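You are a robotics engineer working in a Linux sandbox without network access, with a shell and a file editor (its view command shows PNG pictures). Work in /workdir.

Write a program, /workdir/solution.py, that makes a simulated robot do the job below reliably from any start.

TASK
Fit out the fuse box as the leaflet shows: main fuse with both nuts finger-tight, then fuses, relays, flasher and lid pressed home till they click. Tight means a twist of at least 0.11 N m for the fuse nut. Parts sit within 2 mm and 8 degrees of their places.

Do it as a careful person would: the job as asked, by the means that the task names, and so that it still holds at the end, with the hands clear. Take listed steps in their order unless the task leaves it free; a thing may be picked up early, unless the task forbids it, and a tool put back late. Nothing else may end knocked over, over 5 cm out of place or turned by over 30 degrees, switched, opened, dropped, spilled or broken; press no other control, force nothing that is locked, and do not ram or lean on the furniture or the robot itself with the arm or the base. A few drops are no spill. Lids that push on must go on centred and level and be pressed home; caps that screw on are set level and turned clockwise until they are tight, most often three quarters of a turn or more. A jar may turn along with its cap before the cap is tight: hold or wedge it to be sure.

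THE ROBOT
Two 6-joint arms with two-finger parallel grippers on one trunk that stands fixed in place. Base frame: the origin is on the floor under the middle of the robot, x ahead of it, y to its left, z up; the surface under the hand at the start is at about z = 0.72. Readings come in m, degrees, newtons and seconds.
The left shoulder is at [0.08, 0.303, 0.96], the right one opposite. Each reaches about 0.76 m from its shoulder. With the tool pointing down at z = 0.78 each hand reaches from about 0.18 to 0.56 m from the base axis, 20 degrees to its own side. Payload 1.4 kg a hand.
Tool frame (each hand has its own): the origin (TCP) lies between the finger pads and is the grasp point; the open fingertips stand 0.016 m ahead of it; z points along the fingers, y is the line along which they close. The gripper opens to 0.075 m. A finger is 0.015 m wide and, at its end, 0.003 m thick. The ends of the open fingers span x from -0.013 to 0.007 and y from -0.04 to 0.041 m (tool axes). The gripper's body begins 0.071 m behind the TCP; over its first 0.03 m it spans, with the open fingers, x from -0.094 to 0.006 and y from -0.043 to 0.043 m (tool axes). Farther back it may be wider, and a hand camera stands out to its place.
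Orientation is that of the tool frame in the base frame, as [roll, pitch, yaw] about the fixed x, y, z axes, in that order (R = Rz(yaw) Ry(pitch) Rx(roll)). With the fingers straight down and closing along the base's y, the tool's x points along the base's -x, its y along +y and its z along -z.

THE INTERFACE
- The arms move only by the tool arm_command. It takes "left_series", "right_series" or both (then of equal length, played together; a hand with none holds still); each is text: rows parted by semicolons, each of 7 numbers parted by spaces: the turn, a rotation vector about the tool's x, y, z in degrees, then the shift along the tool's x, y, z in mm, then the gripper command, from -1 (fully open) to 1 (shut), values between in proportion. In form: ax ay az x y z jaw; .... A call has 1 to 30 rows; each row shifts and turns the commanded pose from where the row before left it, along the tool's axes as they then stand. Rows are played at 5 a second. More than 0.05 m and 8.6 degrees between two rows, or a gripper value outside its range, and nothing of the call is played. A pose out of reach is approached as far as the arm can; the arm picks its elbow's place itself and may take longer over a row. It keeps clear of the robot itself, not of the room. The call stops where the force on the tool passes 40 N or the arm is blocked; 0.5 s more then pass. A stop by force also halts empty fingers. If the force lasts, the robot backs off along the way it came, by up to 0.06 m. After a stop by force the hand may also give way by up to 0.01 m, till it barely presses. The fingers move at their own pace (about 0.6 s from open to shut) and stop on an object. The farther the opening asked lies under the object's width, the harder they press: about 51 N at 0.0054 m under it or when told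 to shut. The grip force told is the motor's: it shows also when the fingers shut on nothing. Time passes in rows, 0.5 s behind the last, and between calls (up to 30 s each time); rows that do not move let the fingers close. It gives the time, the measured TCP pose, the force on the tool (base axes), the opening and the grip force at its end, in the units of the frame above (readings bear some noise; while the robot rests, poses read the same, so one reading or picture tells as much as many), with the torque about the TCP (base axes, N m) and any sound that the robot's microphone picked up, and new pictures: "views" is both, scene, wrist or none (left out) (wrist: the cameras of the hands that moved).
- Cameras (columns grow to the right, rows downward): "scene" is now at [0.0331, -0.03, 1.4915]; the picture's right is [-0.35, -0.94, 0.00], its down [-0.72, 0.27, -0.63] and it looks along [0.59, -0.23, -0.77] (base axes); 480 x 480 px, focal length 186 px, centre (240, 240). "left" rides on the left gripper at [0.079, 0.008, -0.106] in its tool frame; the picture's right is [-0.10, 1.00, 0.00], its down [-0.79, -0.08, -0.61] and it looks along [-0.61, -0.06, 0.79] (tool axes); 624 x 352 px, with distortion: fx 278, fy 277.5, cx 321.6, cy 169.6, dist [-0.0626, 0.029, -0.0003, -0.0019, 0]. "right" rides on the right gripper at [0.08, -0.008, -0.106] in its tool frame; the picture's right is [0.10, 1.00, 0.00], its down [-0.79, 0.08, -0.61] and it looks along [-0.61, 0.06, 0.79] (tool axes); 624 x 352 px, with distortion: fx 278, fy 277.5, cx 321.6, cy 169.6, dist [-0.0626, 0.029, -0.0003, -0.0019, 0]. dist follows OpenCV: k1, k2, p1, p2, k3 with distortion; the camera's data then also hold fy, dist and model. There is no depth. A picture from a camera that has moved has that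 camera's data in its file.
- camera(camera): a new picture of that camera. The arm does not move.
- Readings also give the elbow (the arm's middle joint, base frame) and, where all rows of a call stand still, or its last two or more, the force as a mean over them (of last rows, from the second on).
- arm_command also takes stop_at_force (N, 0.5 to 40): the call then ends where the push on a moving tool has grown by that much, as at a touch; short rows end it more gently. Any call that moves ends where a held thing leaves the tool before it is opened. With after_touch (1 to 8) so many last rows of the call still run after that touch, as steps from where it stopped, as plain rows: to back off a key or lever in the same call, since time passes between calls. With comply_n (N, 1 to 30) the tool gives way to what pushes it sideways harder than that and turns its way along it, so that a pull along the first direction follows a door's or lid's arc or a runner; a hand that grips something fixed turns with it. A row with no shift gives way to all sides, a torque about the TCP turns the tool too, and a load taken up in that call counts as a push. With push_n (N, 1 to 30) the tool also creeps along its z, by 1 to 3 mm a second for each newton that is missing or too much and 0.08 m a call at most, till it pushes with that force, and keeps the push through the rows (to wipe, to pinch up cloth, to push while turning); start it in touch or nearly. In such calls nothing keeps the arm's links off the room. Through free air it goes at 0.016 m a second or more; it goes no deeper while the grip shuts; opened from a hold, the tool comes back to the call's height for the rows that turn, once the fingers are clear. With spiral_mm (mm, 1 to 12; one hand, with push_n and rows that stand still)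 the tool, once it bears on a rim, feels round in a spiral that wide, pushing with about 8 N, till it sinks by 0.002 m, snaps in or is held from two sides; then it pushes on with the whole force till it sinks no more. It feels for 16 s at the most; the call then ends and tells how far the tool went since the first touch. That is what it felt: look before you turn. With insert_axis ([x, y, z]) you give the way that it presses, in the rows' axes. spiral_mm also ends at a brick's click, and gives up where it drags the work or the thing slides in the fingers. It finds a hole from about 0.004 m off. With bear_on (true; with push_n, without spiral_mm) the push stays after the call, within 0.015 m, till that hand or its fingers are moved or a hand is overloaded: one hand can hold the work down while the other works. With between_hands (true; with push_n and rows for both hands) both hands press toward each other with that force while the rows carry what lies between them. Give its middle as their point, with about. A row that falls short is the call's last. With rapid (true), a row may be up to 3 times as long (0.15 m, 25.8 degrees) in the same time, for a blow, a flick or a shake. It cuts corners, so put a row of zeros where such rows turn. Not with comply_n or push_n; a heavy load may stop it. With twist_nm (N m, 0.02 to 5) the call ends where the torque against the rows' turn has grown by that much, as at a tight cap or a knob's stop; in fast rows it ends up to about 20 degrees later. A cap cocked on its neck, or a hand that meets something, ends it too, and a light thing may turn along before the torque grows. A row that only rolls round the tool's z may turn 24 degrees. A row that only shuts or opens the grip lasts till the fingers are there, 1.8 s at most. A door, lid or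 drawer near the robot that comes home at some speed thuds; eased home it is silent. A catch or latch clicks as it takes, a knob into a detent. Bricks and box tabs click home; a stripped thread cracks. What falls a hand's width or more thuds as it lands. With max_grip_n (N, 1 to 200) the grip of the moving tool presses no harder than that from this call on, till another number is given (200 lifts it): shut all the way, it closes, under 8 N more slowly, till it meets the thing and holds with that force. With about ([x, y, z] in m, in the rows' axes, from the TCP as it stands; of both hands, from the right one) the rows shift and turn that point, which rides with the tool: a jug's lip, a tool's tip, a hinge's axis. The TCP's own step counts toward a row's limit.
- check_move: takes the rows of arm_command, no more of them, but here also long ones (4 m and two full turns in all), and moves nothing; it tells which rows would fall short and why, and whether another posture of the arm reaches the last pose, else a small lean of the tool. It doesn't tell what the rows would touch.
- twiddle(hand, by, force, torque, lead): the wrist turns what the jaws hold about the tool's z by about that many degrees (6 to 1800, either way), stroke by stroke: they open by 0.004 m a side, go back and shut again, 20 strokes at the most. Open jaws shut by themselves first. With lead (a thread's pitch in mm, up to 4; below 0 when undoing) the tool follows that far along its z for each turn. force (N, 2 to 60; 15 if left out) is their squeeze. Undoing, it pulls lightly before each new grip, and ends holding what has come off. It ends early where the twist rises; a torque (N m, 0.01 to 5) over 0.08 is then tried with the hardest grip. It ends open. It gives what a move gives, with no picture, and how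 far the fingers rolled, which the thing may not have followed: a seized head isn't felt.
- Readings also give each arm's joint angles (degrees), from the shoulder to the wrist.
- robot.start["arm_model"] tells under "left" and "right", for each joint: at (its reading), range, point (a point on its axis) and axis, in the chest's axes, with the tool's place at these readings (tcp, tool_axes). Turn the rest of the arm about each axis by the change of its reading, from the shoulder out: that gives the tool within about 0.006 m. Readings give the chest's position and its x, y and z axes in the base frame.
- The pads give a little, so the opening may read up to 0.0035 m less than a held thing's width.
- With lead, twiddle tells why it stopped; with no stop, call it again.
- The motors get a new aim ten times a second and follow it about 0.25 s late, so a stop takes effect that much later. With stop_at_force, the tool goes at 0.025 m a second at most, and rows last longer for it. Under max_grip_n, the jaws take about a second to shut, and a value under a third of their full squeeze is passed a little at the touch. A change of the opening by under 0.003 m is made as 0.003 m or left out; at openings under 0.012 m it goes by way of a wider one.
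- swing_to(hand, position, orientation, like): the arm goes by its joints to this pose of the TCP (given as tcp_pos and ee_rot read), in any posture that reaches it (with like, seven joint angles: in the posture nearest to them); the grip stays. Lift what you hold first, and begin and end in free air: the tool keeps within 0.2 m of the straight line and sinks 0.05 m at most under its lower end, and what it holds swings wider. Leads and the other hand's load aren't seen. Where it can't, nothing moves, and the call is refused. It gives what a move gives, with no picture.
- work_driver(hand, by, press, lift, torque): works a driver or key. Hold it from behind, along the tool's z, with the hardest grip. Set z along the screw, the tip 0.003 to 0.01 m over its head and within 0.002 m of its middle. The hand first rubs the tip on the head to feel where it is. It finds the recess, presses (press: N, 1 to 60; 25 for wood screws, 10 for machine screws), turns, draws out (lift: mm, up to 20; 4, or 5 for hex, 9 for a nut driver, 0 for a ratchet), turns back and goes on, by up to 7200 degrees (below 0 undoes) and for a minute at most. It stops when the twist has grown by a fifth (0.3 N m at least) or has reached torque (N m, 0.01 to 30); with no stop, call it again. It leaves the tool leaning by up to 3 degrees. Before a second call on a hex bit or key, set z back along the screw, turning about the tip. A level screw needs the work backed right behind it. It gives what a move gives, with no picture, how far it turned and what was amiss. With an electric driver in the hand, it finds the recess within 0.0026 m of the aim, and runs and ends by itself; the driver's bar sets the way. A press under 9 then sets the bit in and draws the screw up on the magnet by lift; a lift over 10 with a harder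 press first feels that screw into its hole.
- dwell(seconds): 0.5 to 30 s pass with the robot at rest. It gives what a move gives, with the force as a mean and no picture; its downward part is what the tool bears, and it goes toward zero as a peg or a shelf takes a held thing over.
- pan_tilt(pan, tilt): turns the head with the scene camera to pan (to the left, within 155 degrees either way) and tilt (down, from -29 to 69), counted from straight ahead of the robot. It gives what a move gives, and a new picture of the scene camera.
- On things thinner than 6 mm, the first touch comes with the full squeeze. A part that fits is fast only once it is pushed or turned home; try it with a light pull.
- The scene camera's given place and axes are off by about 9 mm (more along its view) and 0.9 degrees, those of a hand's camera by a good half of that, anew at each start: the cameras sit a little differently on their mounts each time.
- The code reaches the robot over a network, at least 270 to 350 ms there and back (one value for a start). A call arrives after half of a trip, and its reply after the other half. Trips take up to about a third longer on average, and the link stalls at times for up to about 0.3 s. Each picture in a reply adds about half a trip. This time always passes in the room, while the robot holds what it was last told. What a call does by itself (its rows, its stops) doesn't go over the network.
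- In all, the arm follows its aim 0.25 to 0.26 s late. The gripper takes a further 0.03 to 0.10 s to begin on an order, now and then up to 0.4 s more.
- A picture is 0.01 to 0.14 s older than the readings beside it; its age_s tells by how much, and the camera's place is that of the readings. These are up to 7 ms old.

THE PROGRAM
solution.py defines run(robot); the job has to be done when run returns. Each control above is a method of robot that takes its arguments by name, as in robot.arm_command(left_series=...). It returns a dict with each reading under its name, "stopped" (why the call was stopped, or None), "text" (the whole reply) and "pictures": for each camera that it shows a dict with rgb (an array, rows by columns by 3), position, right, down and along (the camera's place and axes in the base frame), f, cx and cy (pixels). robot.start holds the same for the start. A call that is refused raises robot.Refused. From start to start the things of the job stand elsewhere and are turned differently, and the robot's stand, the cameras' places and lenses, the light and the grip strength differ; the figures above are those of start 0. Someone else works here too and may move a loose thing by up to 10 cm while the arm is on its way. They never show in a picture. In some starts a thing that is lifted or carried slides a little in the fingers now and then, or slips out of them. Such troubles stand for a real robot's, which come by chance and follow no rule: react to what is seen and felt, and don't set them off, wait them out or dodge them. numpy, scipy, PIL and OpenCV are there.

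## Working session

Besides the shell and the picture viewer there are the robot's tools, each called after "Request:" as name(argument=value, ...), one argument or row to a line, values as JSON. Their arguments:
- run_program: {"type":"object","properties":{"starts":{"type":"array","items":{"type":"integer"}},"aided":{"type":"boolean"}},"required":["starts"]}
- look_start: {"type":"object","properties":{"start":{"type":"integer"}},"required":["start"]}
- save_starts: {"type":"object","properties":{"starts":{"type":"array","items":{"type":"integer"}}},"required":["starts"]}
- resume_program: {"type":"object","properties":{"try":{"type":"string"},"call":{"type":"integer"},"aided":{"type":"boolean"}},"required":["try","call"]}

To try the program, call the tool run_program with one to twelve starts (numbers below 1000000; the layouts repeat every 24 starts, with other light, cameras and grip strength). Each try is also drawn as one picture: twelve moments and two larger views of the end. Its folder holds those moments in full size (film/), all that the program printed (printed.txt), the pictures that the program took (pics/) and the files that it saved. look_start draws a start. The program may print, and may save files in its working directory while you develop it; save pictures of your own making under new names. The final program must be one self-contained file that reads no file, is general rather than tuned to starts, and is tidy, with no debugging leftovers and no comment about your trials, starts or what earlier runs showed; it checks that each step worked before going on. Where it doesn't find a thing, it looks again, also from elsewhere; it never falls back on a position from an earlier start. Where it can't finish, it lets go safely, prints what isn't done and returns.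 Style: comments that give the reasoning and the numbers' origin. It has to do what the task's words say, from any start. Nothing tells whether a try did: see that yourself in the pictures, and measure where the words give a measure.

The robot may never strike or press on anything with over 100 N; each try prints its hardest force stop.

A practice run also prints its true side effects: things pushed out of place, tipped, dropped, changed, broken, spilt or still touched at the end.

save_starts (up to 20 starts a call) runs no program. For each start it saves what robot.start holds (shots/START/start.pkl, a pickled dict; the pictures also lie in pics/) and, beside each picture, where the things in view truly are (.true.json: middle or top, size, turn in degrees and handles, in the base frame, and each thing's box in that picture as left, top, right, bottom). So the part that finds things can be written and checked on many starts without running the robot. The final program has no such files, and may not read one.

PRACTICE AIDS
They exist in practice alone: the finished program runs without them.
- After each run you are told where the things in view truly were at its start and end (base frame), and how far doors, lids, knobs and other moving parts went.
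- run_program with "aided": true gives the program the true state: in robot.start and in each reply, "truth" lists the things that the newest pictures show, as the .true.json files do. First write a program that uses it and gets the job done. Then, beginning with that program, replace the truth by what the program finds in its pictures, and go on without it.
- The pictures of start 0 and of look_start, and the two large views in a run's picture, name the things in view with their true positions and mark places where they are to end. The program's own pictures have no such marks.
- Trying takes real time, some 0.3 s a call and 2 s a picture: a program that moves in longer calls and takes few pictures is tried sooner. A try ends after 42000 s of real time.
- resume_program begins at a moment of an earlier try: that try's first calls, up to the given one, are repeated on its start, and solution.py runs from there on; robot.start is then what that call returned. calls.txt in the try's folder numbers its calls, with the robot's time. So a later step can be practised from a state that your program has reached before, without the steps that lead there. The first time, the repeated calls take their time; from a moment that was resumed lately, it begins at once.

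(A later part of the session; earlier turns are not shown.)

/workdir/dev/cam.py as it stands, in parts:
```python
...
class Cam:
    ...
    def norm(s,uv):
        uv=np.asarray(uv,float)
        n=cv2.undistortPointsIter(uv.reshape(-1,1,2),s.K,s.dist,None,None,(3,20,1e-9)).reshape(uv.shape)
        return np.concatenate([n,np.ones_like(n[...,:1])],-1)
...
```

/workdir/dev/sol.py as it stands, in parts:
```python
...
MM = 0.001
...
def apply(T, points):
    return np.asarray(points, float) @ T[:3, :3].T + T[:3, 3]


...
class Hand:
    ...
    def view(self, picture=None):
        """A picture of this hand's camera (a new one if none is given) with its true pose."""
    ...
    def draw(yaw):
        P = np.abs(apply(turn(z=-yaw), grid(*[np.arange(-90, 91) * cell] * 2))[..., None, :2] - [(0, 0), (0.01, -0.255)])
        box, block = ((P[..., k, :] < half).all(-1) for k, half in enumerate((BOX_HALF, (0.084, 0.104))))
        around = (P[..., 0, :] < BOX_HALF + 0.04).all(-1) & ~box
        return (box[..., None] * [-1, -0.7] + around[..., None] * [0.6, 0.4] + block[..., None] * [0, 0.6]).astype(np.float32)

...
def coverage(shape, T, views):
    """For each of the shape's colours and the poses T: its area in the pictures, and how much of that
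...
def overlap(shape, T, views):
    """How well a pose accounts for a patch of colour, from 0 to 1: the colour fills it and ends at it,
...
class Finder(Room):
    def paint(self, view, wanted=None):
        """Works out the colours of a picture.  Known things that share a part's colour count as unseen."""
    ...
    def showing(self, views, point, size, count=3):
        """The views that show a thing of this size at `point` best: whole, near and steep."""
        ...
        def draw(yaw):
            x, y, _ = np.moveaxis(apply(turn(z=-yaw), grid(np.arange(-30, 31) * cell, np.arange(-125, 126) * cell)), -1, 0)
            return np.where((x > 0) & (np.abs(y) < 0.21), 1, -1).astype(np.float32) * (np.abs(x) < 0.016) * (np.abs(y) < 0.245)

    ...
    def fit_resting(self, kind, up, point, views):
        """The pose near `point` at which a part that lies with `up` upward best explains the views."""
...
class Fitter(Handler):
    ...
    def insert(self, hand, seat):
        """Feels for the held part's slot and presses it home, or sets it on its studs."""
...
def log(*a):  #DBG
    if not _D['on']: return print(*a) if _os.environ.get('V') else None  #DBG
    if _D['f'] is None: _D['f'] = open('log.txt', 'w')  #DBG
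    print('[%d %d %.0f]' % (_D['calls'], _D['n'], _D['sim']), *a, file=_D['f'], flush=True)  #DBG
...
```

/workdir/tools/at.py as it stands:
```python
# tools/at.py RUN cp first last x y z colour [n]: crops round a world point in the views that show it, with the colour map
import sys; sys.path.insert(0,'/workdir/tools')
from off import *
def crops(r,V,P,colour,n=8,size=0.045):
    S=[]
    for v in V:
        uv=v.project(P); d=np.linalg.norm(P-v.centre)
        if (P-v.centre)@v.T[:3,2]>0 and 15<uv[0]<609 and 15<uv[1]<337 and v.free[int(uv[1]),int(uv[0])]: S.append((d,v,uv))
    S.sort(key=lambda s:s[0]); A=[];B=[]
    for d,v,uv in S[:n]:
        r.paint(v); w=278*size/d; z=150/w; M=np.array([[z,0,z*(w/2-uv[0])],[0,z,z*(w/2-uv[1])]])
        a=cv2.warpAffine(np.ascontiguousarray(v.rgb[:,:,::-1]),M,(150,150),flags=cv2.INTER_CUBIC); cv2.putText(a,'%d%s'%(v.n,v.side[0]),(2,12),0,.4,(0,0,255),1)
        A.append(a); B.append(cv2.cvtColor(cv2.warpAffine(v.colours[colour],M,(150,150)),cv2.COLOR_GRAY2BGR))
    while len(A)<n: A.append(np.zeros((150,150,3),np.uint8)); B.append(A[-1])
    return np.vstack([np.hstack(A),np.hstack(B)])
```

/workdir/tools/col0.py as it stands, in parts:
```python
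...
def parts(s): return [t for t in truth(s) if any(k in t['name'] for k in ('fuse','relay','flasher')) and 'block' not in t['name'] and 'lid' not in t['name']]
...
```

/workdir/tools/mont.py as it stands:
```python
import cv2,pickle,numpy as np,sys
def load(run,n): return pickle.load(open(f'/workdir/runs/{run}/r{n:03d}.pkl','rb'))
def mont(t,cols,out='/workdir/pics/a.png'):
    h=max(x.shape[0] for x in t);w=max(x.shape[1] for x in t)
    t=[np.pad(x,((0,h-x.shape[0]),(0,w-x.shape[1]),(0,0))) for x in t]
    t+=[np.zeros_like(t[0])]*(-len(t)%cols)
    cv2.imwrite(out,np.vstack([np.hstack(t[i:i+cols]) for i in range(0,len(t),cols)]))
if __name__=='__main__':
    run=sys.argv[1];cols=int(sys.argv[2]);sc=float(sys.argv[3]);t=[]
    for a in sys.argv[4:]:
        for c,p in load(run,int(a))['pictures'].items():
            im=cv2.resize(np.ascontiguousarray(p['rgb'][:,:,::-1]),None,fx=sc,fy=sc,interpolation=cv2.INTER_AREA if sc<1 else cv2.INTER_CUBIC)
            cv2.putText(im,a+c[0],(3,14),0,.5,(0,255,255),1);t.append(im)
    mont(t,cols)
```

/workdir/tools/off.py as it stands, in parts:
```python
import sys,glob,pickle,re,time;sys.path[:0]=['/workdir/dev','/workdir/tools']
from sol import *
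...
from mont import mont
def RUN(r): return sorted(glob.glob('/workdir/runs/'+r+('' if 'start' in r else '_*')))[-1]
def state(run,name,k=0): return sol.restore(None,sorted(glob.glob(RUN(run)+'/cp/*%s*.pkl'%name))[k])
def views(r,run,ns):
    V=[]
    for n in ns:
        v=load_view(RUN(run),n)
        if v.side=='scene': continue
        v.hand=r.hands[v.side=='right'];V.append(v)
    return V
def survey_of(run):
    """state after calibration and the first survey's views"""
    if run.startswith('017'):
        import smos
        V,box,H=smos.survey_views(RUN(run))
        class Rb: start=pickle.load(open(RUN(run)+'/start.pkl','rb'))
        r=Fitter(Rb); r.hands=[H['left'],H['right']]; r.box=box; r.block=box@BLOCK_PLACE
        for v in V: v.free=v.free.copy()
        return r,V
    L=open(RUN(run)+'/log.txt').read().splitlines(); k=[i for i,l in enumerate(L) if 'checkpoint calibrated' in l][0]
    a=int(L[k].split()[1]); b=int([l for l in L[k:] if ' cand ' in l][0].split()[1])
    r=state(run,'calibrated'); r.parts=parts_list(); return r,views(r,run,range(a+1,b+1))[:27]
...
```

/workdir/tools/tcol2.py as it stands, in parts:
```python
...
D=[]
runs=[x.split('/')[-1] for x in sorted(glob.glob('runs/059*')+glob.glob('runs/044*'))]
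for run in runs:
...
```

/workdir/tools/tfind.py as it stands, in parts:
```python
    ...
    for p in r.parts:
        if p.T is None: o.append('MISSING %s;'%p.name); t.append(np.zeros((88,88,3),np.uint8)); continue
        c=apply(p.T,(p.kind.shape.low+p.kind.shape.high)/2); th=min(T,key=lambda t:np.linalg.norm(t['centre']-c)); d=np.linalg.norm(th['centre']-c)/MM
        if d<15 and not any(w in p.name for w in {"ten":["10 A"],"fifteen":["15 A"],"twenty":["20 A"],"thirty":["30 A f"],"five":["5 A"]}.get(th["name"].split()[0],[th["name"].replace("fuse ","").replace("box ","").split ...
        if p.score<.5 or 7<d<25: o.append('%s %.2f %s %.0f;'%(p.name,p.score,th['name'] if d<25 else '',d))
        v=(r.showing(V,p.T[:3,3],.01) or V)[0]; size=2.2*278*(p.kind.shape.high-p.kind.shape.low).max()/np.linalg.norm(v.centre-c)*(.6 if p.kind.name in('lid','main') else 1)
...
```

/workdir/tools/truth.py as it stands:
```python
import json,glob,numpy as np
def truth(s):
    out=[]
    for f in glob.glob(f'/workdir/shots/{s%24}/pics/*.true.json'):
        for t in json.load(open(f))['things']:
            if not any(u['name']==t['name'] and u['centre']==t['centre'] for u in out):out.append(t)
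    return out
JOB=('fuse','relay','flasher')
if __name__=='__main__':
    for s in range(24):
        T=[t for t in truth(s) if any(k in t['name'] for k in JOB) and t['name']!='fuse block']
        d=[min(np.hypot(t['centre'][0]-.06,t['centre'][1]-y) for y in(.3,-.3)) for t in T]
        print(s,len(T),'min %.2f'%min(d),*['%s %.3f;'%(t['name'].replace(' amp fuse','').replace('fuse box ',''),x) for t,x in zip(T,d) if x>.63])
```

Request:
run_program(
  starts=[1004,1005,1016,1032,1045,1050,1055,1020],
)

```text
start 1004: the program ran to its end; ended at 598 s after 253 calls; force stops 0; side effects: none; picture: runs/063_start1004/film.png
truly, at the start (base frame, m): main fuse middle [0.431, 0.236, 0.726], turned -125.0 degrees; ten amp fuse middle [0.423, -0.47, 0.722], turned 98.0 degrees; fifteen amp fuse middle [0.574, -0.508, 0.722], turned 16.0 degrees; twenty amp fuse middle [0.67, -0.073, 0.722], turned 155.0 degrees; ten amp fuse middle [0.315, -0.223, 0.722], turned 175.0 degrees; fifteen amp fuse middle [0.335, -0.437, 0.722], turned -60.0 degrees; five amp fuse middle [0.441, -0.23, 0.722], turned -134.0 degrees; twenty amp fuse middle [0.661, -0.208, 0.722], turned 2.0 degrees; horn relay middle [0.291, -0.333, 0.734], turned -3.0 degrees; fan relay middle [0.612, -0.106, 0.734], turned -123.0 degrees; pump relay middle [0.474, -0.517, 0.734], turned 88.0 degrees; flasher unit middle [0.682, -0.299, 0.734], turned -26.0 degrees; cartridge fuse middle [0.592, -0.228, 0.726], turned -45.0 degrees; cartridge fuse middle [0.496, 0.022, 0.729], turned 116.0 degrees; fuse nut middle [0.535, 0.061, 0.725], turned 32.0 degrees; fuse nut middle [0.371, -0.053, 0.725], turned -79.0 degrees
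truly, at the end (base frame, m): main fuse middle [0.431, 0.236, 0.726], turned -125.0 degrees; twenty amp fuse middle [0.67, -0.073, 0.722], turned 155.0 degrees; five amp fuse middle [0.441, -0.23, 0.722], turned -134.0 degrees; twenty amp fuse middle [0.661, -0.208, 0.722], turned 2.0 degrees; fan relay middle [0.612, -0.106, 0.734], turned -123.0 degrees; pump relay middle [0.474, -0.517, 0.734], turned 88.0 degrees; flasher unit middle [0.682, -0.299, 0.734], turned -26.0 degrees; cartridge fuse middle [0.592, -0.228, 0.726], turned -45.0 degrees; cartridge fuse middle [0.496, 0.022, 0.729], turned 116.0 degrees; fuse nut middle [0.63, 0.092, 0.725], turned 41.0 degrees; fuse nut middle [0.371, -0.053, 0.725], turned -79.0 degrees; fuse box lid middle [0.722, 0.178, 0.749], turned 179.0 degrees; fuse block middle [0.485, -0.357, 0.728], turned -96.0 degrees; long lead boot middle [0.543, 0.504, 0.728], turned -6.0 degrees; long lead boot middle [0.586, 0.499, 0.728], turned -6.0 degrees; fuse box leaflet middle [0.827, -0.165, 0.853], turned -97.0 degrees

start 1005: the program ran to its end; ended at 554 s after 249 calls; force stops 0; side effects: none; picture: runs/063_start1005/film.png
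truly, at the start (base frame, m): main fuse middle [0.245, -0.103, 0.726], turned 138.0 degrees; ten amp fuse middle [0.323, -0.217, 0.722], turned -110.0 degrees; fifteen amp fuse middle [0.572, -0.157, 0.722], turned 148.0 degrees; twenty amp fuse middle [0.33, -0.066, 0.722], turned -176.0 degrees; ten amp fuse middle [0.334, -0.272, 0.722], turned 93.0 degrees; thirty amp fuse middle [0.599, -0.344, 0.722], turned 105.0 degrees; fifteen amp fuse middle [0.55, -0.291, 0.722], turned 166.0 degrees; five amp fuse middle [0.628, -0.198, 0.722], turned -41.0 degrees; twenty amp fuse middle [0.263, -0.348, 0.722], turned -1.0 degrees; horn relay middle [0.261, -0.489, 0.734], turned 178.0 degrees; fan relay middle [0.533, -0.561, 0.734], turned -86.0 degrees; pump relay middle [0.277, -0.188, 0.734], turned 168.0 degrees; flasher unit middle [0.553, -0.208, 0.734], turned 100.0 degrees; cartridge fuse middle [0.476, -0.558, 0.726], turned 39.0 degrees; cartridge fuse middle [0.577, -0.405, 0.726], turned 149.0 degrees; fuse nut middle [0.671, -0.138, 0.725], turned -115.0 degrees
truly, at the end (base frame, m): main fuse middle [0.245, -0.103, 0.726], turned 138.0 degrees; ten amp fuse middle [0.323, -0.217, 0.722], turned -110.0 degrees; fifteen amp fuse middle [0.572, -0.157, 0.722], turned 148.0 degrees; twenty amp fuse middle [0.33, -0.066, 0.722], turned -176.0 degrees; ten amp fuse middle [0.334, -0.272, 0.722], turned 93.0 degrees; twenty amp fuse middle [0.263, -0.348, 0.722], turned -1.0 degrees; horn relay middle [0.261, -0.489, 0.734], turned 178.0 degrees; fan relay middle [0.533, -0.561, 0.734], turned -86.0 degrees; pump relay middle [0.277, -0.188, 0.734], turned 168.0 degrees; flasher unit middle [0.553, -0.208, 0.734], turned 100.0 degrees; cartridge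 fuse middle [0.476, -0.558, 0.726], turned 39.0 degrees; fuse nut middle [0.445, 0.12, 0.725], turned -87.0 degrees; fuse box lid middle [0.584, 0.162, 0.749], turned -107.0 degrees; fuse block middle [0.431, -0.392, 0.728], turned -99.0 degrees; long lead boot middle [0.531, 0.465, 0.728], turned -9.0 degrees; long lead boot middle [0.575, 0.458, 0.728], turned -9.0 degrees

start 1016: the program ran to its end; ended at 585 s after 251 calls; force stops 0; side effects: none; picture: runs/063_start1016/film.png
truly, at the start (base frame, m): main fuse middle [0.453, 0.252, 0.726], turned 51.0 degrees; ten amp fuse middle [0.664, -0.14, 0.722], turned -14.0 degrees; fifteen amp fuse middle [0.55, -0.239, 0.728], turned -9.0 degrees; twenty amp fuse middle [0.63, -0.333, 0.722], turned 144.0 degrees; ten amp fuse middle [0.374, -0.255, 0.722], turned 21.0 degrees; thirty amp fuse middle [0.463, -0.236, 0.726], turned -99.0 degrees; fifteen amp fuse middle [0.447, -0.598, 0.722], turned -151.0 degrees; twenty amp fuse middle [0.629, -0.48, 0.722], turned -106.0 degrees; horn relay middle [0.414, -0.531, 0.734], turned 82.0 degrees; fan relay middle [0.318, -0.123, 0.734], turned 78.0 degrees; pump relay middle [0.598, -0.54, 0.734], turned -150.0 degrees; flasher unit middle [0.367, -0.133, 0.734], turned 107.0 degrees; cartridge fuse middle [0.274, -0.373, 0.726], turned 37.0 degrees; cartridge fuse middle [0.646, -0.181, 0.726], turned -6.0 degrees; fuse nut middle [0.49, 0.046, 0.725], turned 114.0 degrees; fuse nut middle [0.374, -0.086, 0.725], turned 9.0 degrees
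truly, at the end (base frame, m): main fuse middle [0.453, 0.252, 0.726], turned 51.0 degrees; ten amp fuse middle [0.664, -0.14, 0.722], turned -14.0 degrees; fifteen amp fuse middle [0.55, -0.239, 0.728], turned -9.0 degrees; ten amp fuse middle [0.374, -0.255, 0.722], turned 21.0 degrees; horn relay middle [0.414, -0.531, 0.734], turned 82.0 degrees; fan relay middle [0.318, -0.123, 0.734], turned 78.0 degrees; pump relay middle [0.598, -0.54, 0.734], turned -150.0 degrees; flasher unit middle [0.367, -0.133, 0.734], turned 107.0 degrees; cartridge fuse middle [0.646, -0.181, 0.726], turned -6.0 degrees; fuse nut middle [0.49, 0.046, 0.725], turned 114.0 degrees; fuse nut middle [0.374, -0.086, 0.725], turned 9.0 degrees; fuse box lid middle [0.608, 0.154, 0.749], turned -18.0 degrees; fuse box leaflet middle [0.81, -0.176, 0.853], turned -94.0 degrees; fuse block middle [0.483, -0.375, 0.728], turned -99.0 degrees; long lead boot middle [0.587, 0.482, 0.728], turned -9.0 degrees

start 1032: the program ran to its end; ended at 552 s after 248 calls; force stops 0; side effects: none; picture: runs/063_start1032/film.png
truly, at the start (base frame, m): main fuse middle [0.423, 0.041, 0.726], turned 75.0 degrees; ten amp fuse middle [0.687, -0.377, 0.722], turned -41.0 degrees; fifteen amp fuse middle [0.418, -0.273, 0.722], turned -97.0 degrees; ten amp fuse middle [0.31, -0.424, 0.722], turned 39.0 degrees; thirty amp fuse middle [0.712, -0.109, 0.722], turned -74.0 degrees; fifteen amp fuse middle [0.568, -0.593, 0.722], turned 131.0 degrees; five amp fuse middle [0.674, -0.088, 0.722], turned 121.0 degrees; twenty amp fuse middle [0.314, -0.215, 0.722], turned -153.0 degrees; horn relay middle [0.728, -0.453, 0.734], turned 116.0 degrees; fan relay middle [0.699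, -0.281, 0.734], turned -164.0 degrees; pump relay middle [0.415, -0.172, 0.734], turned -63.0 degrees; flasher unit middle [0.475, -0.566, 0.734], turned -99.0 degrees; cartridge fuse middle [0.368, -0.27, 0.726], turned 63.0 degrees; fuse nut middle [0.445, -0.114, 0.725], turned -123.0 degrees; fuse nut middle [0.503, -0.306, 0.725], turned -139.0 degrees; fuse box lid middle [0.673, 0.062, 0.749], turned -178.0 degrees
truly, at the end (base frame, m): main fuse middle [0.423, 0.041, 0.726], turned 75.0 degrees; ten amp fuse middle [0.687, -0.377, 0.722], turned -41.0 degrees; ten amp fuse middle [0.31, -0.424, 0.722], turned 39.0 degrees; fifteen amp fuse middle [0.568, -0.593, 0.722], turned 131.0 degrees; horn relay middle [0.728, -0.453, 0.734], turned 116.0 degrees; fan relay middle [0.699, -0.281, 0.734], turned -164.0 degrees; pump relay middle [0.415, -0.172, 0.734], turned -63.0 degrees; flasher unit middle [0.475, -0.566, 0.734], turned -99.0 degrees; cartridge fuse middle [0.368, -0.27, 0.726], turned 63.0 degrees; cartridge fuse middle [0.676, -0.598, 0.726], turned 82.0 degrees; fuse nut middle [0.445, -0.114, 0.725], turned -123.0 degrees; fuse box lid middle [0.673, 0.062, 0.749], turned -178.0 degrees; fuse block middle [0.517, -0.439, 0.728], turned -100.0 degrees; short lead boot middle [0.596, 0.477, 0.728], turned 170.0 degrees; long lead boot middle [0.633, 0.416, 0.728], turned -10.0 degrees

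start 1045: the program ran to its end; ended at 550 s after 250 calls; force stops 0; side effects: none; picture: runs/063_start1045/film.png
truly, at the start (base frame, m): main fuse middle [0.376, 0.2, 0.726], turned -178.0 degrees; ten amp fuse middle [0.329, -0.136, 0.722], turned 7.0 degrees; fifteen amp fuse middle [0.369, -0.544, 0.722], turned 38.0 degrees; twenty amp fuse middle [0.208, -0.335, 0.722], turned 168.0 degrees; ten amp fuse middle [0.299, -0.267, 0.722], turned -149.0 degrees; thirty amp fuse middle [0.375, -0.253, 0.722], turned -71.0 degrees; fifteen amp fuse middle [0.357, -0.084, 0.722], turned -138.0 degrees; five amp fuse middle [0.6, -0.353, 0.722], turned 171.0 degrees; twenty amp fuse middle [0.26, -0.241, 0.722], turned -6.0 degrees; horn relay middle [0.63, -0.278, 0.734], turned -147.0 degrees; fan relay middle [0.601, -0.054, 0.734], turned -71.0 degrees; pump relay middle [0.263, -0.388, 0.734], turned -62.0 degrees; flasher unit middle [0.616, -0.423, 0.734], turned -151.0 degrees; cartridge fuse middle [0.608, -0.517, 0.726], turned -93.0 degrees; cartridge fuse middle [0.424, -0.581, 0.726], turned 57.0 degrees; fuse nut middle [0.636, -0.219, 0.725], turned 61.0 degrees
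truly, at the end (base frame, m): main fuse middle [0.376, 0.2, 0.726], turned -178.0 degrees; ten amp fuse middle [0.329, -0.136, 0.722], turned 7.0 degrees; fifteen amp fuse middle [0.369, -0.544, 0.722], turned 38.0 degrees; twenty amp fuse middle [0.208, -0.335, 0.722], turned 168.0 degrees; ten amp fuse middle [0.299, -0.267, 0.722], turned -149.0 degrees; thirty amp fuse middle [0.375, -0.253, 0.722], turned -71.0 degrees; twenty amp fuse middle [0.26, -0.241, 0.722], turned -6.0 degrees; horn relay middle [0.63, -0.278, 0.734], turned -147.0 degrees; fan relay middle [0.601, -0.054, 0.734], turned -71.0 degrees; pump relay middle [0.263, -0.388, 0.734], turned -62.0 degrees; cartridge fuse middle [0.424, -0.581, 0.726], turned 57.0 degrees; fuse nut middle [0.636, -0.219, 0.725], turned 61.0 degrees; fuse nut middle [0.292, -0.187, 0.725], turned 65.0 degrees; fuse box lid middle [0.568, 0.086, 0.749], turned -171.0 degrees; fuse box leaflet middle [0.794, -0.134, 0.853], turned -96.0 degrees; fuse block middle [0.476, -0.401, 0.728], turned -96.0 degrees

start 1050: the program ran to its end; ended at 575 s after 258 calls; force stops 0; side effects: none; picture: runs/063_start1050/film.png
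truly, at the start (base frame, m): main fuse middle [0.247, 0.086, 0.726], turned 18.0 degrees; ten amp fuse middle [0.69, 0.167, 0.722], turned 16.0 degrees; fifteen amp fuse middle [0.655, 0.092, 0.722], turned 23.0 degrees; twenty amp fuse middle [0.729, 0.094, 0.722], turned -153.0 degrees; ten amp fuse middle [0.72, -0.011, 0.722], turned -135.0 degrees; thirty amp fuse middle [0.505, 0.116, 0.727], turned -50.0 degrees; fifteen amp fuse middle [0.507, 0.097, 0.722], turned 60.0 degrees; five amp fuse middle [0.339, -0.009, 0.722], turned 12.0 degrees; twenty amp fuse middle [0.364, -0.083, 0.722], turned -170.0 degrees; horn relay middle [0.613, 0.202, 0.734], turned -125.0 degrees; fan relay middle [0.277, 0.04, 0.734], turned -108.0 degrees; pump relay middle [0.509, 0.248, 0.734], turned 11.0 degrees; flasher unit middle [0.353, 0.078, 0.734], turned -55.0 degrees; cartridge fuse middle [0.441, -0.114, 0.726], turned -134.0 degrees; cartridge fuse middle [0.692, 0.018, 0.726], turned 86.0 degrees; fuse nut middle [0.373, 0.038, 0.725], turned 146.0 degrees
truly, at the end (base frame, m): main fuse middle [0.247, 0.086, 0.726], turned 18.0 degrees; ten amp fuse middle [0.69, 0.167, 0.722], turned 16.0 degrees; fifteen amp fuse middle [0.655, 0.092, 0.722], turned 23.0 degrees; twenty amp fuse middle [0.729, 0.094, 0.722], turned -153.0 degrees; ten amp fuse middle [0.72, -0.011, 0.722], turned -135.0 degrees; thirty amp fuse middle [0.505, 0.116, 0.727], turned -50.0 degrees; five amp fuse middle [0.339, -0.009, 0.722], turned 12.0 degrees; twenty amp fuse middle [0.364, -0.083, 0.722], turned -170.0 degrees; horn relay middle [0.613, 0.202, 0.734], turned -125.0 degrees; fan relay middle [0.277, 0.04, 0.734], turned -108.0 degrees; pump relay middle [0.509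, 0.248, 0.734], turned 11.0 degrees; flasher unit middle [0.353, 0.078, 0.734], turned -55.0 degrees; fuse nut middle [0.373, 0.038, 0.725], turned 146.0 degrees; fuse box lid middle [0.236, 0.54, 0.749], turned 129.0 degrees; fuse block middle [0.541, -0.018, 0.728], turned -60.0 degrees; fuse box leaflet middle [0.648, 0.456, 0.853], turned -62.0 degrees

start 1055: the program ran to its end; ended at 567 s after 249 calls; force stops 0; side effects: none; picture: runs/063_start1055/film.png
truly, at the start (base frame, m): main fuse middle [0.301, 0.059, 0.726], turned -132.0 degrees; ten amp fuse middle [0.478, -0.374, 0.739], turned 13.0 degrees; fifteen amp fuse middle [0.396, -0.464, 0.722], turned 49.0 degrees; twenty amp fuse middle [0.677, -0.311, 0.722], turned 1.0 degrees; ten amp fuse middle [0.669, -0.123, 0.722], turned -98.0 degrees; thirty amp fuse middle [0.368, -0.101, 0.722], turned -70.0 degrees; fifteen amp fuse middle [0.276, -0.352, 0.722], turned -159.0 degrees; five amp fuse middle [0.46, -0.199, 0.722], turned 135.0 degrees; twenty amp fuse middle [0.534, -0.159, 0.729], turned -144.0 degrees; horn relay middle [0.29, -0.131, 0.734], turned -68.0 degrees; fan relay middle [0.585, -0.166, 0.734], turned -179.0 degrees; pump relay middle [0.595, -0.054, 0.734], turned 87.0 degrees; flasher unit middle [0.356, -0.293, 0.734], turned -135.0 degrees; cartridge fuse middle [0.421, -0.359, 0.726], turned 124.0 degrees; cartridge fuse middle [0.716, -0.182, 0.726], turned -158.0 degrees; fuse nut middle [0.554, 0.089, 0.725], turned -52.0 degrees
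truly, at the end (base frame, m): main fuse middle [0.301, 0.059, 0.726], turned -132.0 degrees; ten amp fuse middle [0.478, -0.374, 0.739], turned 13.0 degrees; fifteen amp fuse middle [0.396, -0.464, 0.722], turned 49.0 degrees; twenty amp fuse middle [0.677, -0.311, 0.722], turned 1.0 degrees; ten amp fuse middle [0.669, -0.123, 0.722], turned -98.0 degrees; thirty amp fuse middle [0.368, -0.101, 0.722], turned -70.0 degrees; horn relay middle [0.29, -0.131, 0.734], turned -68.0 degrees; flasher unit middle [0.356, -0.293, 0.734], turned -135.0 degrees; cartridge fuse middle [0.421, -0.359, 0.726], turned 124.0 degrees; cartridge fuse middle [0.716, -0.182, 0.726], turned -158.0 degrees; fuse nut middle [0.554, 0.089, 0.725], turned -52.0 degrees; fuse box lid middle [0.522, 0.247, 0.749], turned 97.0 degrees; long lead boot middle [0.312, 0.527, 0.728], turned 13.0 degrees; long lead boot middle [0.355, 0.537, 0.728], turned 13.0 degrees; short lead boot middle [0.254, 0.568, 0.728], turned -167.0 degrees; fuse block middle [0.542, -0.305, 0.728], turned -77.0 degrees

start 1020: the program ran to its end; ended at 534 s after 249 calls; force stops 0; side effects: none; picture: runs/063_start1020/film.png
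truly, at the start (base frame, m): main fuse middle [0.539, 0.206, 0.726], turned 22.0 degrees; ten amp fuse middle [0.317, -0.158, 0.722], turned 65.0 degrees; fifteen amp fuse middle [0.675, -0.315, 0.722], turned -158.0 degrees; twenty amp fuse middle [0.48, 0.077, 0.722], turned 140.0 degrees; ten amp fuse middle [0.479, 0.032, 0.722], turned 174.0 degrees; thirty amp fuse middle [0.404, 0.074, 0.722], turned -160.0 degrees; fifteen amp fuse middle [0.69, -0.41, 0.722], turned -9.0 degrees; five amp fuse middle [0.344, -0.219, 0.722], turned 79.0 degrees; twenty amp fuse middle [0.392, -0.404, 0.722], turned 65.0 degrees; horn relay middle [0.42, -0.037, 0.734], turned 60.0 degrees; fan relay middle [0.763, -0.31, 0.734], turned -35.0 degrees; pump relay middle [0.736, 0.055, 0.734], turned 80.0 degrees; flasher unit middle [0.34, -0.289, 0.734], turned -89.0 degrees; cartridge fuse middle [0.398, -0.288, 0.726], turned 83.0 degrees; cartridge fuse middle [0.752, -0.226, 0.726], turned -178.0 degrees; fuse nut middle [0.459, -0.073, 0.725], turned -160.0 degrees
truly, at the end (base frame, m): main fuse middle [0.539, 0.206, 0.726], turned 22.0 degrees; ten amp fuse middle [0.317, -0.158, 0.722], turned 65.0 degrees; fifteen amp fuse middle [0.675, -0.315, 0.722], turned -158.0 degrees; thirty amp fuse middle [0.404, 0.074, 0.722], turned -160.0 degrees; five amp fuse middle [0.344, -0.219, 0.722], turned 79.0 degrees; twenty amp fuse middle [0.392, -0.404, 0.722], turned 65.0 degrees; horn relay middle [0.42, -0.037, 0.734], turned 60.0 degrees; fan relay middle [0.763, -0.31, 0.734], turned -35.0 degrees; pump relay middle [0.736, 0.055, 0.734], turned 80.0 degrees; flasher unit middle [0.34, -0.289, 0.734], turned -89.0 degrees; cartridge fuse middle [0.398,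 -0.288, 0.726], turned 83.0 degrees; fuse nut middle [0.578, 0.315, 0.725], turned -161.0 degrees; fuse box lid middle [0.716, 0.219, 0.749], turned 144.0 degrees; fuse box leaflet middle [0.94, -0.077, 0.853], turned -104.0 degrees; fuse block middle [0.542, -0.285, 0.728], turned -105.0 degrees
```

```bash
cd /workdir; cat > tools/tfound.py <<'E'
# the 'found' checkpoints of a run against the truth and against the reference poses of that layout
import sys;sys.path.insert(0,'/workdir/tools')
from off import *
from truth import truth
t=[]
for d in sorted(glob.glob('/workdir/runs/'+sys.argv[1]+'*')):
    run=d.split('/')[-1]; r=state(run,'found'); s=int(run.split('start')[-1]); T=truth(s); o=[]
    n=int([l for l in open(d+'/log.txt') if 'checkpoint found' in l][0].split()[1]); V=views(r,run,range(n-30,n+1))
    for p in r.parts:
        if p.T is None: o.append('MISSING %s;'%p.name); t.append(np.zeros((80,80,3),np.uint8)); continue
        c=apply(p.T,(p.kind.shape.low+p.kind.shape.high)/2); th=min(T,key=lambda t:np.linalg.norm(t['centre']-c)); e=np.linalg.norm(th['centre']-c)/MM
        if e<15 and not any(w in p.name for w in {"ten":["10 A"],"fifteen":["15 A"],"twenty":["20 A"],"thirty":["30 A f"],"five":["5 A"]}.get(th["name"].split()[0],[th["name"].replace("fuse ","").replace("box ","").split()[0]])): o.append("WRONG %s=%s;"%(p.name,th["name"]))
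        if p.score<.5 or 7<e: o.append('%s %.2f %s %.0f;'%(p.name,p.score,th['name'] if e<25 else '',e))
        v=(r.showing(V,p.T[:3,3],.01) or V)[0]; size=2.2*278*(p.kind.shape.high-p.kind.shape.low).max()/np.linalg.norm(v.centre-c)*(.6 if p.kind.name in('lid','main') else 1)
        t.append(cv2.resize(draw(v,[(p.kind.shape,p.T)],c,size,160/size),(80,80),interpolation=cv2.INTER_AREA))
    print(run[9:],*o)
mont(t,18)
E
python3 tools/tfound.py 063
```

```text
Traceback (most recent call last):
  File "/workdir/tools/tfound.py", line 14, in <module>
    v=(r.showing(V,p.T[:3,3],.01) or V)[0]; size=2.2*278*(p.kind.shape.high-p.kind.shape.low).max()/np.linalg.norm(v.centre-c)*(.6 if p.kind.name in('lid','main') else 1)
       ~~~~~~~~~^^^^^^^^^^^^^^^^^
  File "/workdir/dev/sol.py", line 1588, in showing
    return [view.masked(mask) for rank, view, mask in clear[:count] if rank < 2.5 * clear[0][0]]
            ~~~~~~~~~~~^^^^^^
  File "/workdir/dev/sol.py", line 185, in masked
    view.colours = {name: np.where(mask, image, np.uint8(128)) for name, image in self.colours.items()}
                                                                                  ^^^^^^^^^^^^
AttributeError: 'View' object has no attribute 'colours'. Did you mean: 'colour'?
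```

```bash
cd /workdir && sed -i 's/V=views(r,run,range(n-30,n+1))/V=views(r,run,range(n-30,n+1))\n    for v in V: v.colours={}/' tools/tfound.py; python3 tools/tfound.py 063
```

```text
1004 right nut 0.71  145; flasher 0.47  115; lid 0.89  224;
1005 right nut 0.72  219; lid 0.86  313;
1016 20 A fuse of slot 3 0.90  68; 5 A fuse of slot 7 0.84  80;
1020 15 A fuse of slot 6 0.84  98; lid 0.85  165;
1032 40 A cartridge 0.94  109; 30 A fuse of slot 5 0.95  173; 5 A fuse of slot 7 0.89  152; 20 A fuse of slot 8 0.82  97;
1045 left nut 0.92  63; lid 0.68  143;
1050 left nut 0.86  275; lid 0.35  401;
1055 left nut 0.85  197; fan relay 0.57  52; lid 0.84  163;
```

View /workdir/pics/a.png

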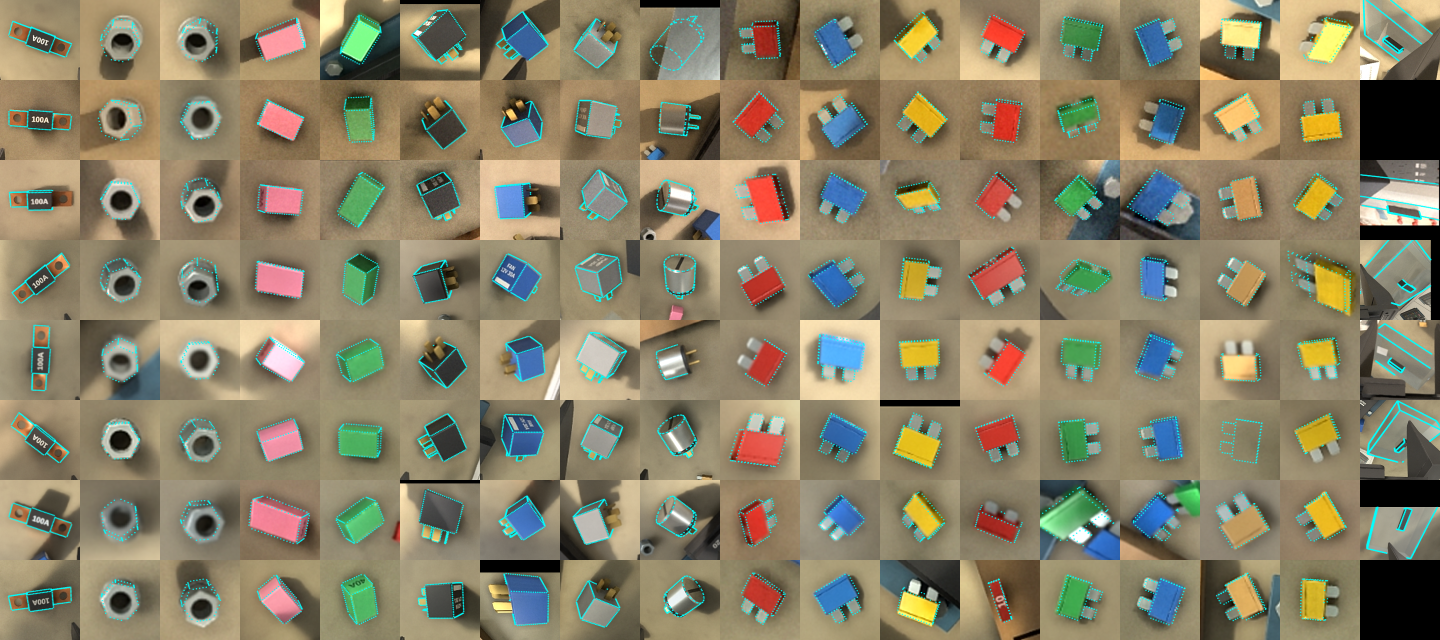

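```bash
cd /workdir && grep "flasher\|lid" runs/063_start1004/log.txt | grep -v faces | cut -c1-120; grep -n "shunned" src/s*.py | cut -c1-190; sed -n '/def improve/,$p' src/s8_work.py | grep -v '#DBG$'; cat > /tmp/t.py <<'E'
import sys; sys.path.insert(0,'/workdir/tools')
from at import *
run='063_start1004'; r=state(run,'found'); V=views(r,run,range(32,81))
cv2.imwrite('pics/a.png',np.vstack([crops(r,V,r.parts[8].T[:3,3],'neutral',size=.16),crops(r,V,np.array([0.682,-0.299,0.734]),'neutral',size=.08)]))
E
python3 /tmp/t.py
```

```text
[178 58 404] cand dark lid 0.89 [190.54 302.98  23.92] True
[178 58 404] cand dark lid 0.32 [-324.24 -189.93   23.84] False
[178 58 404] cand dark lid 0.24 [218.05 240.08  24.11] False
[178 58 404] cand dark lid 0.15 [-331.29  -12.69   23.76] False
[178 58 404] cand dark lid 0.15 [-327.03  -39.96   24.11] False
[178 58 404] cand neutral flasher 0.51 [  20.77 -419.79  -14.08] False
[178 58 404] cand neutral flasher 0.48 [ 199.87 -183.68  -14.08] True
[178 58 404] print flasher 79.5 0.49749365
[178 58 404] cand neutral flasher 0.44 [-105.69  328.66  -14.06] False
[178 58 404] cand neutral flasher 0.28 [-188.51 -251.75  -14.14] False
[178 58 404] cand neutral flasher 0.15 [ 314.97 -525.64  -14.1 ] False
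[252 81 598] cand dark lid 0.89 [190.54 302.98  23.92] True
[252 81 598] cand dark lid 0.15 [-331.29  -12.69   23.76] False
[252 81 598] cand dark lid 0.15 [-327.03  -39.96   24.11] False
[252 81 598] cand neutral flasher 0.58 [-109.65  331.27  -14.08] False
[252 81 598] cand neutral flasher 0.47 [-327.91 -282.42  -14.08] True
[252 81 598] cand neutral flasher 0.31 [ 199.06 -182.93  -14.05] False
[252 81 598] cand neutral flasher 0.26 [-190.66 -251.19  -13.89] False
[252 81 598] FOUND flasher 0.47 [ 0.15 -0.35  0.73] [1. 0. 0.]
[252 81 598] FOUND lid 0.89 [0.73 0.17 0.77] [0. 0. 1.]
src/s3k_kinds.py:149:        self.shunned = []       # places where it could not be laid down
src/s7_plan.py:191:        cost += sum(8.0 * (np.linalg.norm(places - place, axis=1) < 0.05) for place in part.shunned)
src/s8_work.py:135:        part.shunned.append(P[:3, 3])        # unless it gets there
src/s8_work.py:140:        part.shunned.pop()
    def improve(self, part, fitting, limit):
        """Makes a part easier to take.  It is dragged if the best grip costs more than `limit`; if it
        cannot be got at, its neighbour has to make way, or the fingers squeeze in beside a fixture."""
        fetches = self.fetches(part)
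        dragging = None if fetches and fetches[0][0] < limit else self.dragging(part, 0.5)
        if dragging is not None:
            return self.drag(part, *dragging)
        if fetches:
            return self.move(part, fetches, fitting)
        gaps = {other: np.linalg.norm(apply(other.T, other.kind.shape.edges[0]) - part.T[:3, 3], axis=1).min()
                for other in self.parts if other is not part and other.T is not None and not other.fitted}
        for other in sorted(gaps, key=gaps.get):
            if gaps[other] < 0.1 and self.fetches(other):
                return self.move(other, self.fetches(other), self.fitting_grips(other))
        fetches = self.fetches(part, 3 * MM)
        if fetches:
            return self.move(part, fetches, fitting)
        dragging = self.dragging(part, np.inf)
        if dragging is None:
            raise Trouble("no grip can lift the " + part.name)
        self.drag(part, *dragging)

    def bring(self, part):
        """Gets the part into a hand that can fit it."""
        for slack, limit in [(0.7, AWKWARD)] * 3 + [(2.0, np.inf)] * 3:
            fitting = self.fitting_grips(part, slack)
            if not fitting:
                raise Trouble("no grip can fit the " + part.name)
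            way = self.direct(part, fitting)
            if way is None:
                self.improve(part, fitting, limit)
                continue
            hand, grip, opening = way
            if self.pick(hand, part, grip, opening):
                return hand if grip.up[2] > 0.5 else self.hand_over(hand, self.fitting_grips(part, slack + 0.5))
        raise Trouble("the %s could not be brought to its seat" % part.name)

    def put_down(self, hand, fitting):
        P = self.staging(hand.load, hand, inv(hand.grip), fitting)[1]
        if P is None and not hand.load.kind.flat:
            raise Trouble("there is no place for the " + hand.load.name)
        self.lay(hand, hand.load.source if P is None else P)
```

View /workdir/pics/a.png

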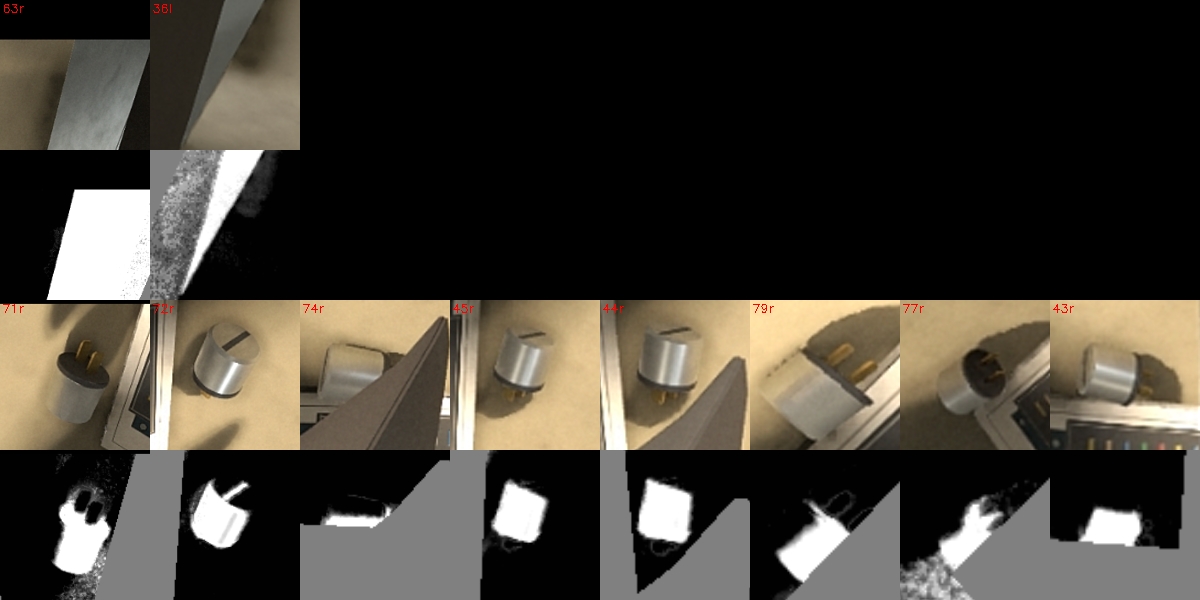

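```bash
cd /workdir && sed -n '/^def blade\|^def relay\|^KINDS/,/^class Part/p' src/s3k_kinds.py | head -40; cat > /tmp/t.py <<'E'
import sys; sys.path.insert(0,'/workdir/tools')
from off import *
import inspect
src=inspect.getsource(sol.classify).replace("    view.colours =","""    maps['b1']=np.maximum(maps['warm'],maps['yellow']); maps['b2']=12*(planes[0]+planes[1]-0.2)
    view.colours ="""); exec(src,sol.__dict__)
for run in [x.split('/')[-1] for x in sorted(glob.glob('runs/063*')+glob.glob('runs/059*'))]:
    r=state(run,'found'); V=views(r,run,range(32,80))
    for v in V: r.paint(v)
    if run.endswith('1004'): p=r.parts[8]; P=np.array([0.682,-0.299,0.734]); p.T=None; p.T=r.fit_resting(p.kind,p.kind.ups[0],P,r.showing(V,P,.014))[1]
    o=[]
    for p in r.parts[0],r.parts[5],r.parts[7],r.parts[8]:
        S=r.showing(V,p.T[:3,3],p.kind.half.max()); a=[]
        for name in 'warm','b1','b2':
            for v in S: v.colours['warm']=v.colours[name]
            a.append('%.2f'%overlap(p.kind.shape,p.T,S))
        o.append(p.name[:4]+' '+'/'.join(a))
    print(run[9:],*o)
E
python3 /tmp/t.py
```

```text
def blade(colour):
    pins = [centred((5.2, 0.7, 6.5), "neutral", (x, 0, -9.4)) for x in (-4.65, 4.65)]
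    return Kind("blade", [centred((19.1, 5.1, 12.3), colour)] + pins, [Y, X, Z], 7, 6.5)


def cartridge(colour):
    return Kind("cartridge", [centred((12, 14, 22), colour)], [X, Y, Z], 6, 12.5)


def relay(colour):
    pins = [centred((0.8, 6.3, 11), "warm", (8.4, 0, -18))]
    pins += [centred((6.3, 0.8, 11), "warm", (x, y, -18)) for x, y in ((0, 8.4), (0, -8.4), (-8.0, 0))]
    return Kind("relay", [centred((28, 28, 25), colour)] + pins, [-Y, -Z, Z], 11, 11, turns=1)


KINDS = {**{colour + " blade": blade(colour) for colour in ("red", "blue", "yellow", "green", "warm")},
         **{colour + " cartridge": cartridge(colour) for colour in ("pink", "green")},
         **{colour + " relay": relay(colour) for colour in ("neutral", "blue")},
         "flasher": Kind("flasher", [prism(14, -10, 13, "neutral"), prism(14, -13, -10, "black")]
                         + [centred((6.3, 0.8, 11), "warm", (0, y, -18.5)) for y in (-5, 5)], [Y, -Z, Z], 11, 11),
         "nut": Kind("nut", [prism(7.5, -5, 5, "neutral", 6)], [Z, Y], 10, 14.2, turns=24),
         "main": Kind("main", [centred((18, 26, 12), "neutral")] + [centred((16, 21, 1.5), "warm", (0, y, -5.25)) for y in (-23.5, 23.5)],
                      [Z, -Z, X], 12, 16),
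         "lid": Kind("lid", [centred((14.5, 50, 14), "dark"), brick((-71, -98.5, -52), (71, 98.5, -7), None)], [Z], 11.5, 5.5)}


class Part:
49 main 0.70/0.70/0.70 horn 0.38/0.38/0.35 pump 0.59/0.80/0.39 flas 0.68/0.68/0.67
51 main 0.84/0.84/0.84 horn 0.68/0.68/0.68 pump 0.88/0.88/0.88 flas 0.79/0.77/0.80
69 main 0.84/0.84/0.84 horn 0.65/0.65/0.56 pump 0.49/0.49/0.48 flas 0.79/0.79/0.79
72 main 0.78/0.78/0.78 horn 0.24/0.24/0.24 pump 0.73/0.73/0.73 flas 0.86/0.86/0.86
74 main 0.62/0.62/0.62 horn 0.79/0.79/0.79 pump 0.91/0.91/0.91 flas 0.62/0.62/0.41
82 main 0.81/0.81/0.81 horn 0.78/0.78/0.78 pump 0.42/0.42/0.40 flas 0.67/0.67/0.60
84 main 0.61/0.61/0.61 horn 0.74/0.74/0.74 pump 0.36/0.36/0.34 flas 0.78/0.78/0.78
95 main 0.75/0.75/0.76 horn 0.34/0.34/0.34 pump 0.93/0.93/0.93 flas 0.25/0.25/0.25
1004 main 0.83/0.83/0.83 horn 0.79/0.79/0.79 pump 0.91/0.91/0.91 flas 0.26/0.26/0.26
1005 main 0.82/0.82/0.82 horn 0.78/0.78/0.78 pump 0.50/0.50/0.47 flas 0.80/0.80/0.80
1016 main 0.78/0.78/0.78 horn 0.51/0.51/0.45 pump 0.92/0.92/0.92 flas 0.72/0.72/0.64
1020 main 0.78/0.78/0.78 horn 0.79/0.79/0.79 pump 0.43/0.43/0.42 flas 0.91/0.91/0.92
1032 main 0.74/0.74/0.74 horn 0.25/0.25/0.25 pump 0.75/0.75/0.75 flas 0.77/0.77/0.77
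1045 main 0.77/0.77/0.77 horn 0.80/0.80/0.80 pump 0.93/0.93/0.93 flas 0.84/0.84/0.84
1050 main 0.74/0.74/0.75 horn 0.61/0.61/0.61 pump 0.39/0.39/0.36 flas 0.74/0.74/0.74
1055 main 0.83/0.83/0.83 horn 0.26/0.26/0.26 pump 0.89/0.89/0.89 flas 0.31/0.31/0.30
```

```bash
cd /workdir && cat > /tmp/t.py <<'E'
import sys; sys.path.insert(0,'/workdir/tools')
from off import *
t=[]
for run,k in ('063_start1004',8),('063_start1055',8),('063_start1055',5),('063_start1032',5):
    r=state(run,'found'); V=views(r,run,range(32,80))
    for v in V: r.paint(v)
    p=r.parts[k]; P=np.array([0.682,-0.299,0.734]) if run.endswith('1004') else p.T[:3,3]; T0=p.T; p.T=None; S=r.showing(V,P,.014)
    s,T=r.fit_resting(p.kind,p.kind.ups[0],P,S)
    for TT in T,T0:
        a,ri,w=coverage(p.kind.shape,TT[None],S)[...,0]; print(run,k,'%.2f'%overlap(p.kind.shape,TT,S),a,ri,w,TT[2,:3])
    t+=[draw(v,[(p.kind.shape,T),(p.kind.shape,T0)],P,110,200/110)[:199,:199] for v in (S*3)[:3]]
mont(t,6)
E
python3 /tmp/t.py
```

```text
063_start1004 8 0.26 [0. 0. 0.] [0. 0. 0.] [0. 0. 0.] [ 0.71  0.71 -0.  ]
063_start1004 8 0.00 [0. 0. 0.] [0. 0. 0.] [0. 0. 0.] [1. 0. 0.]
063_start1055 8 0.81 [0. 0. 0.] [0. 0. 0.] [0. 0. 0.] [ 0.71  0.71 -0.  ]
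063_start1055 8 0.85 [0. 0. 0.] [0. 0. 0.] [0. 0. 0.] [-0.38  0.92 -0.  ]
063_start1055 5 0.68 [0. 0.] [0. 0.] [0. 0.] [ 0. -1.  0.]
063_start1055 5 0.68 [0. 0.] [0. 0.] [0. 0.] [ 0. -1. -0.]
063_start1032 5 0.59 [0. 0.] [0. 0.] [0. 0.] [-0. -1.  0.]
063_start1032 5 0.59 [0. 0.] [0. 0.] [0. 0.] [-0. -1.  0.]
```

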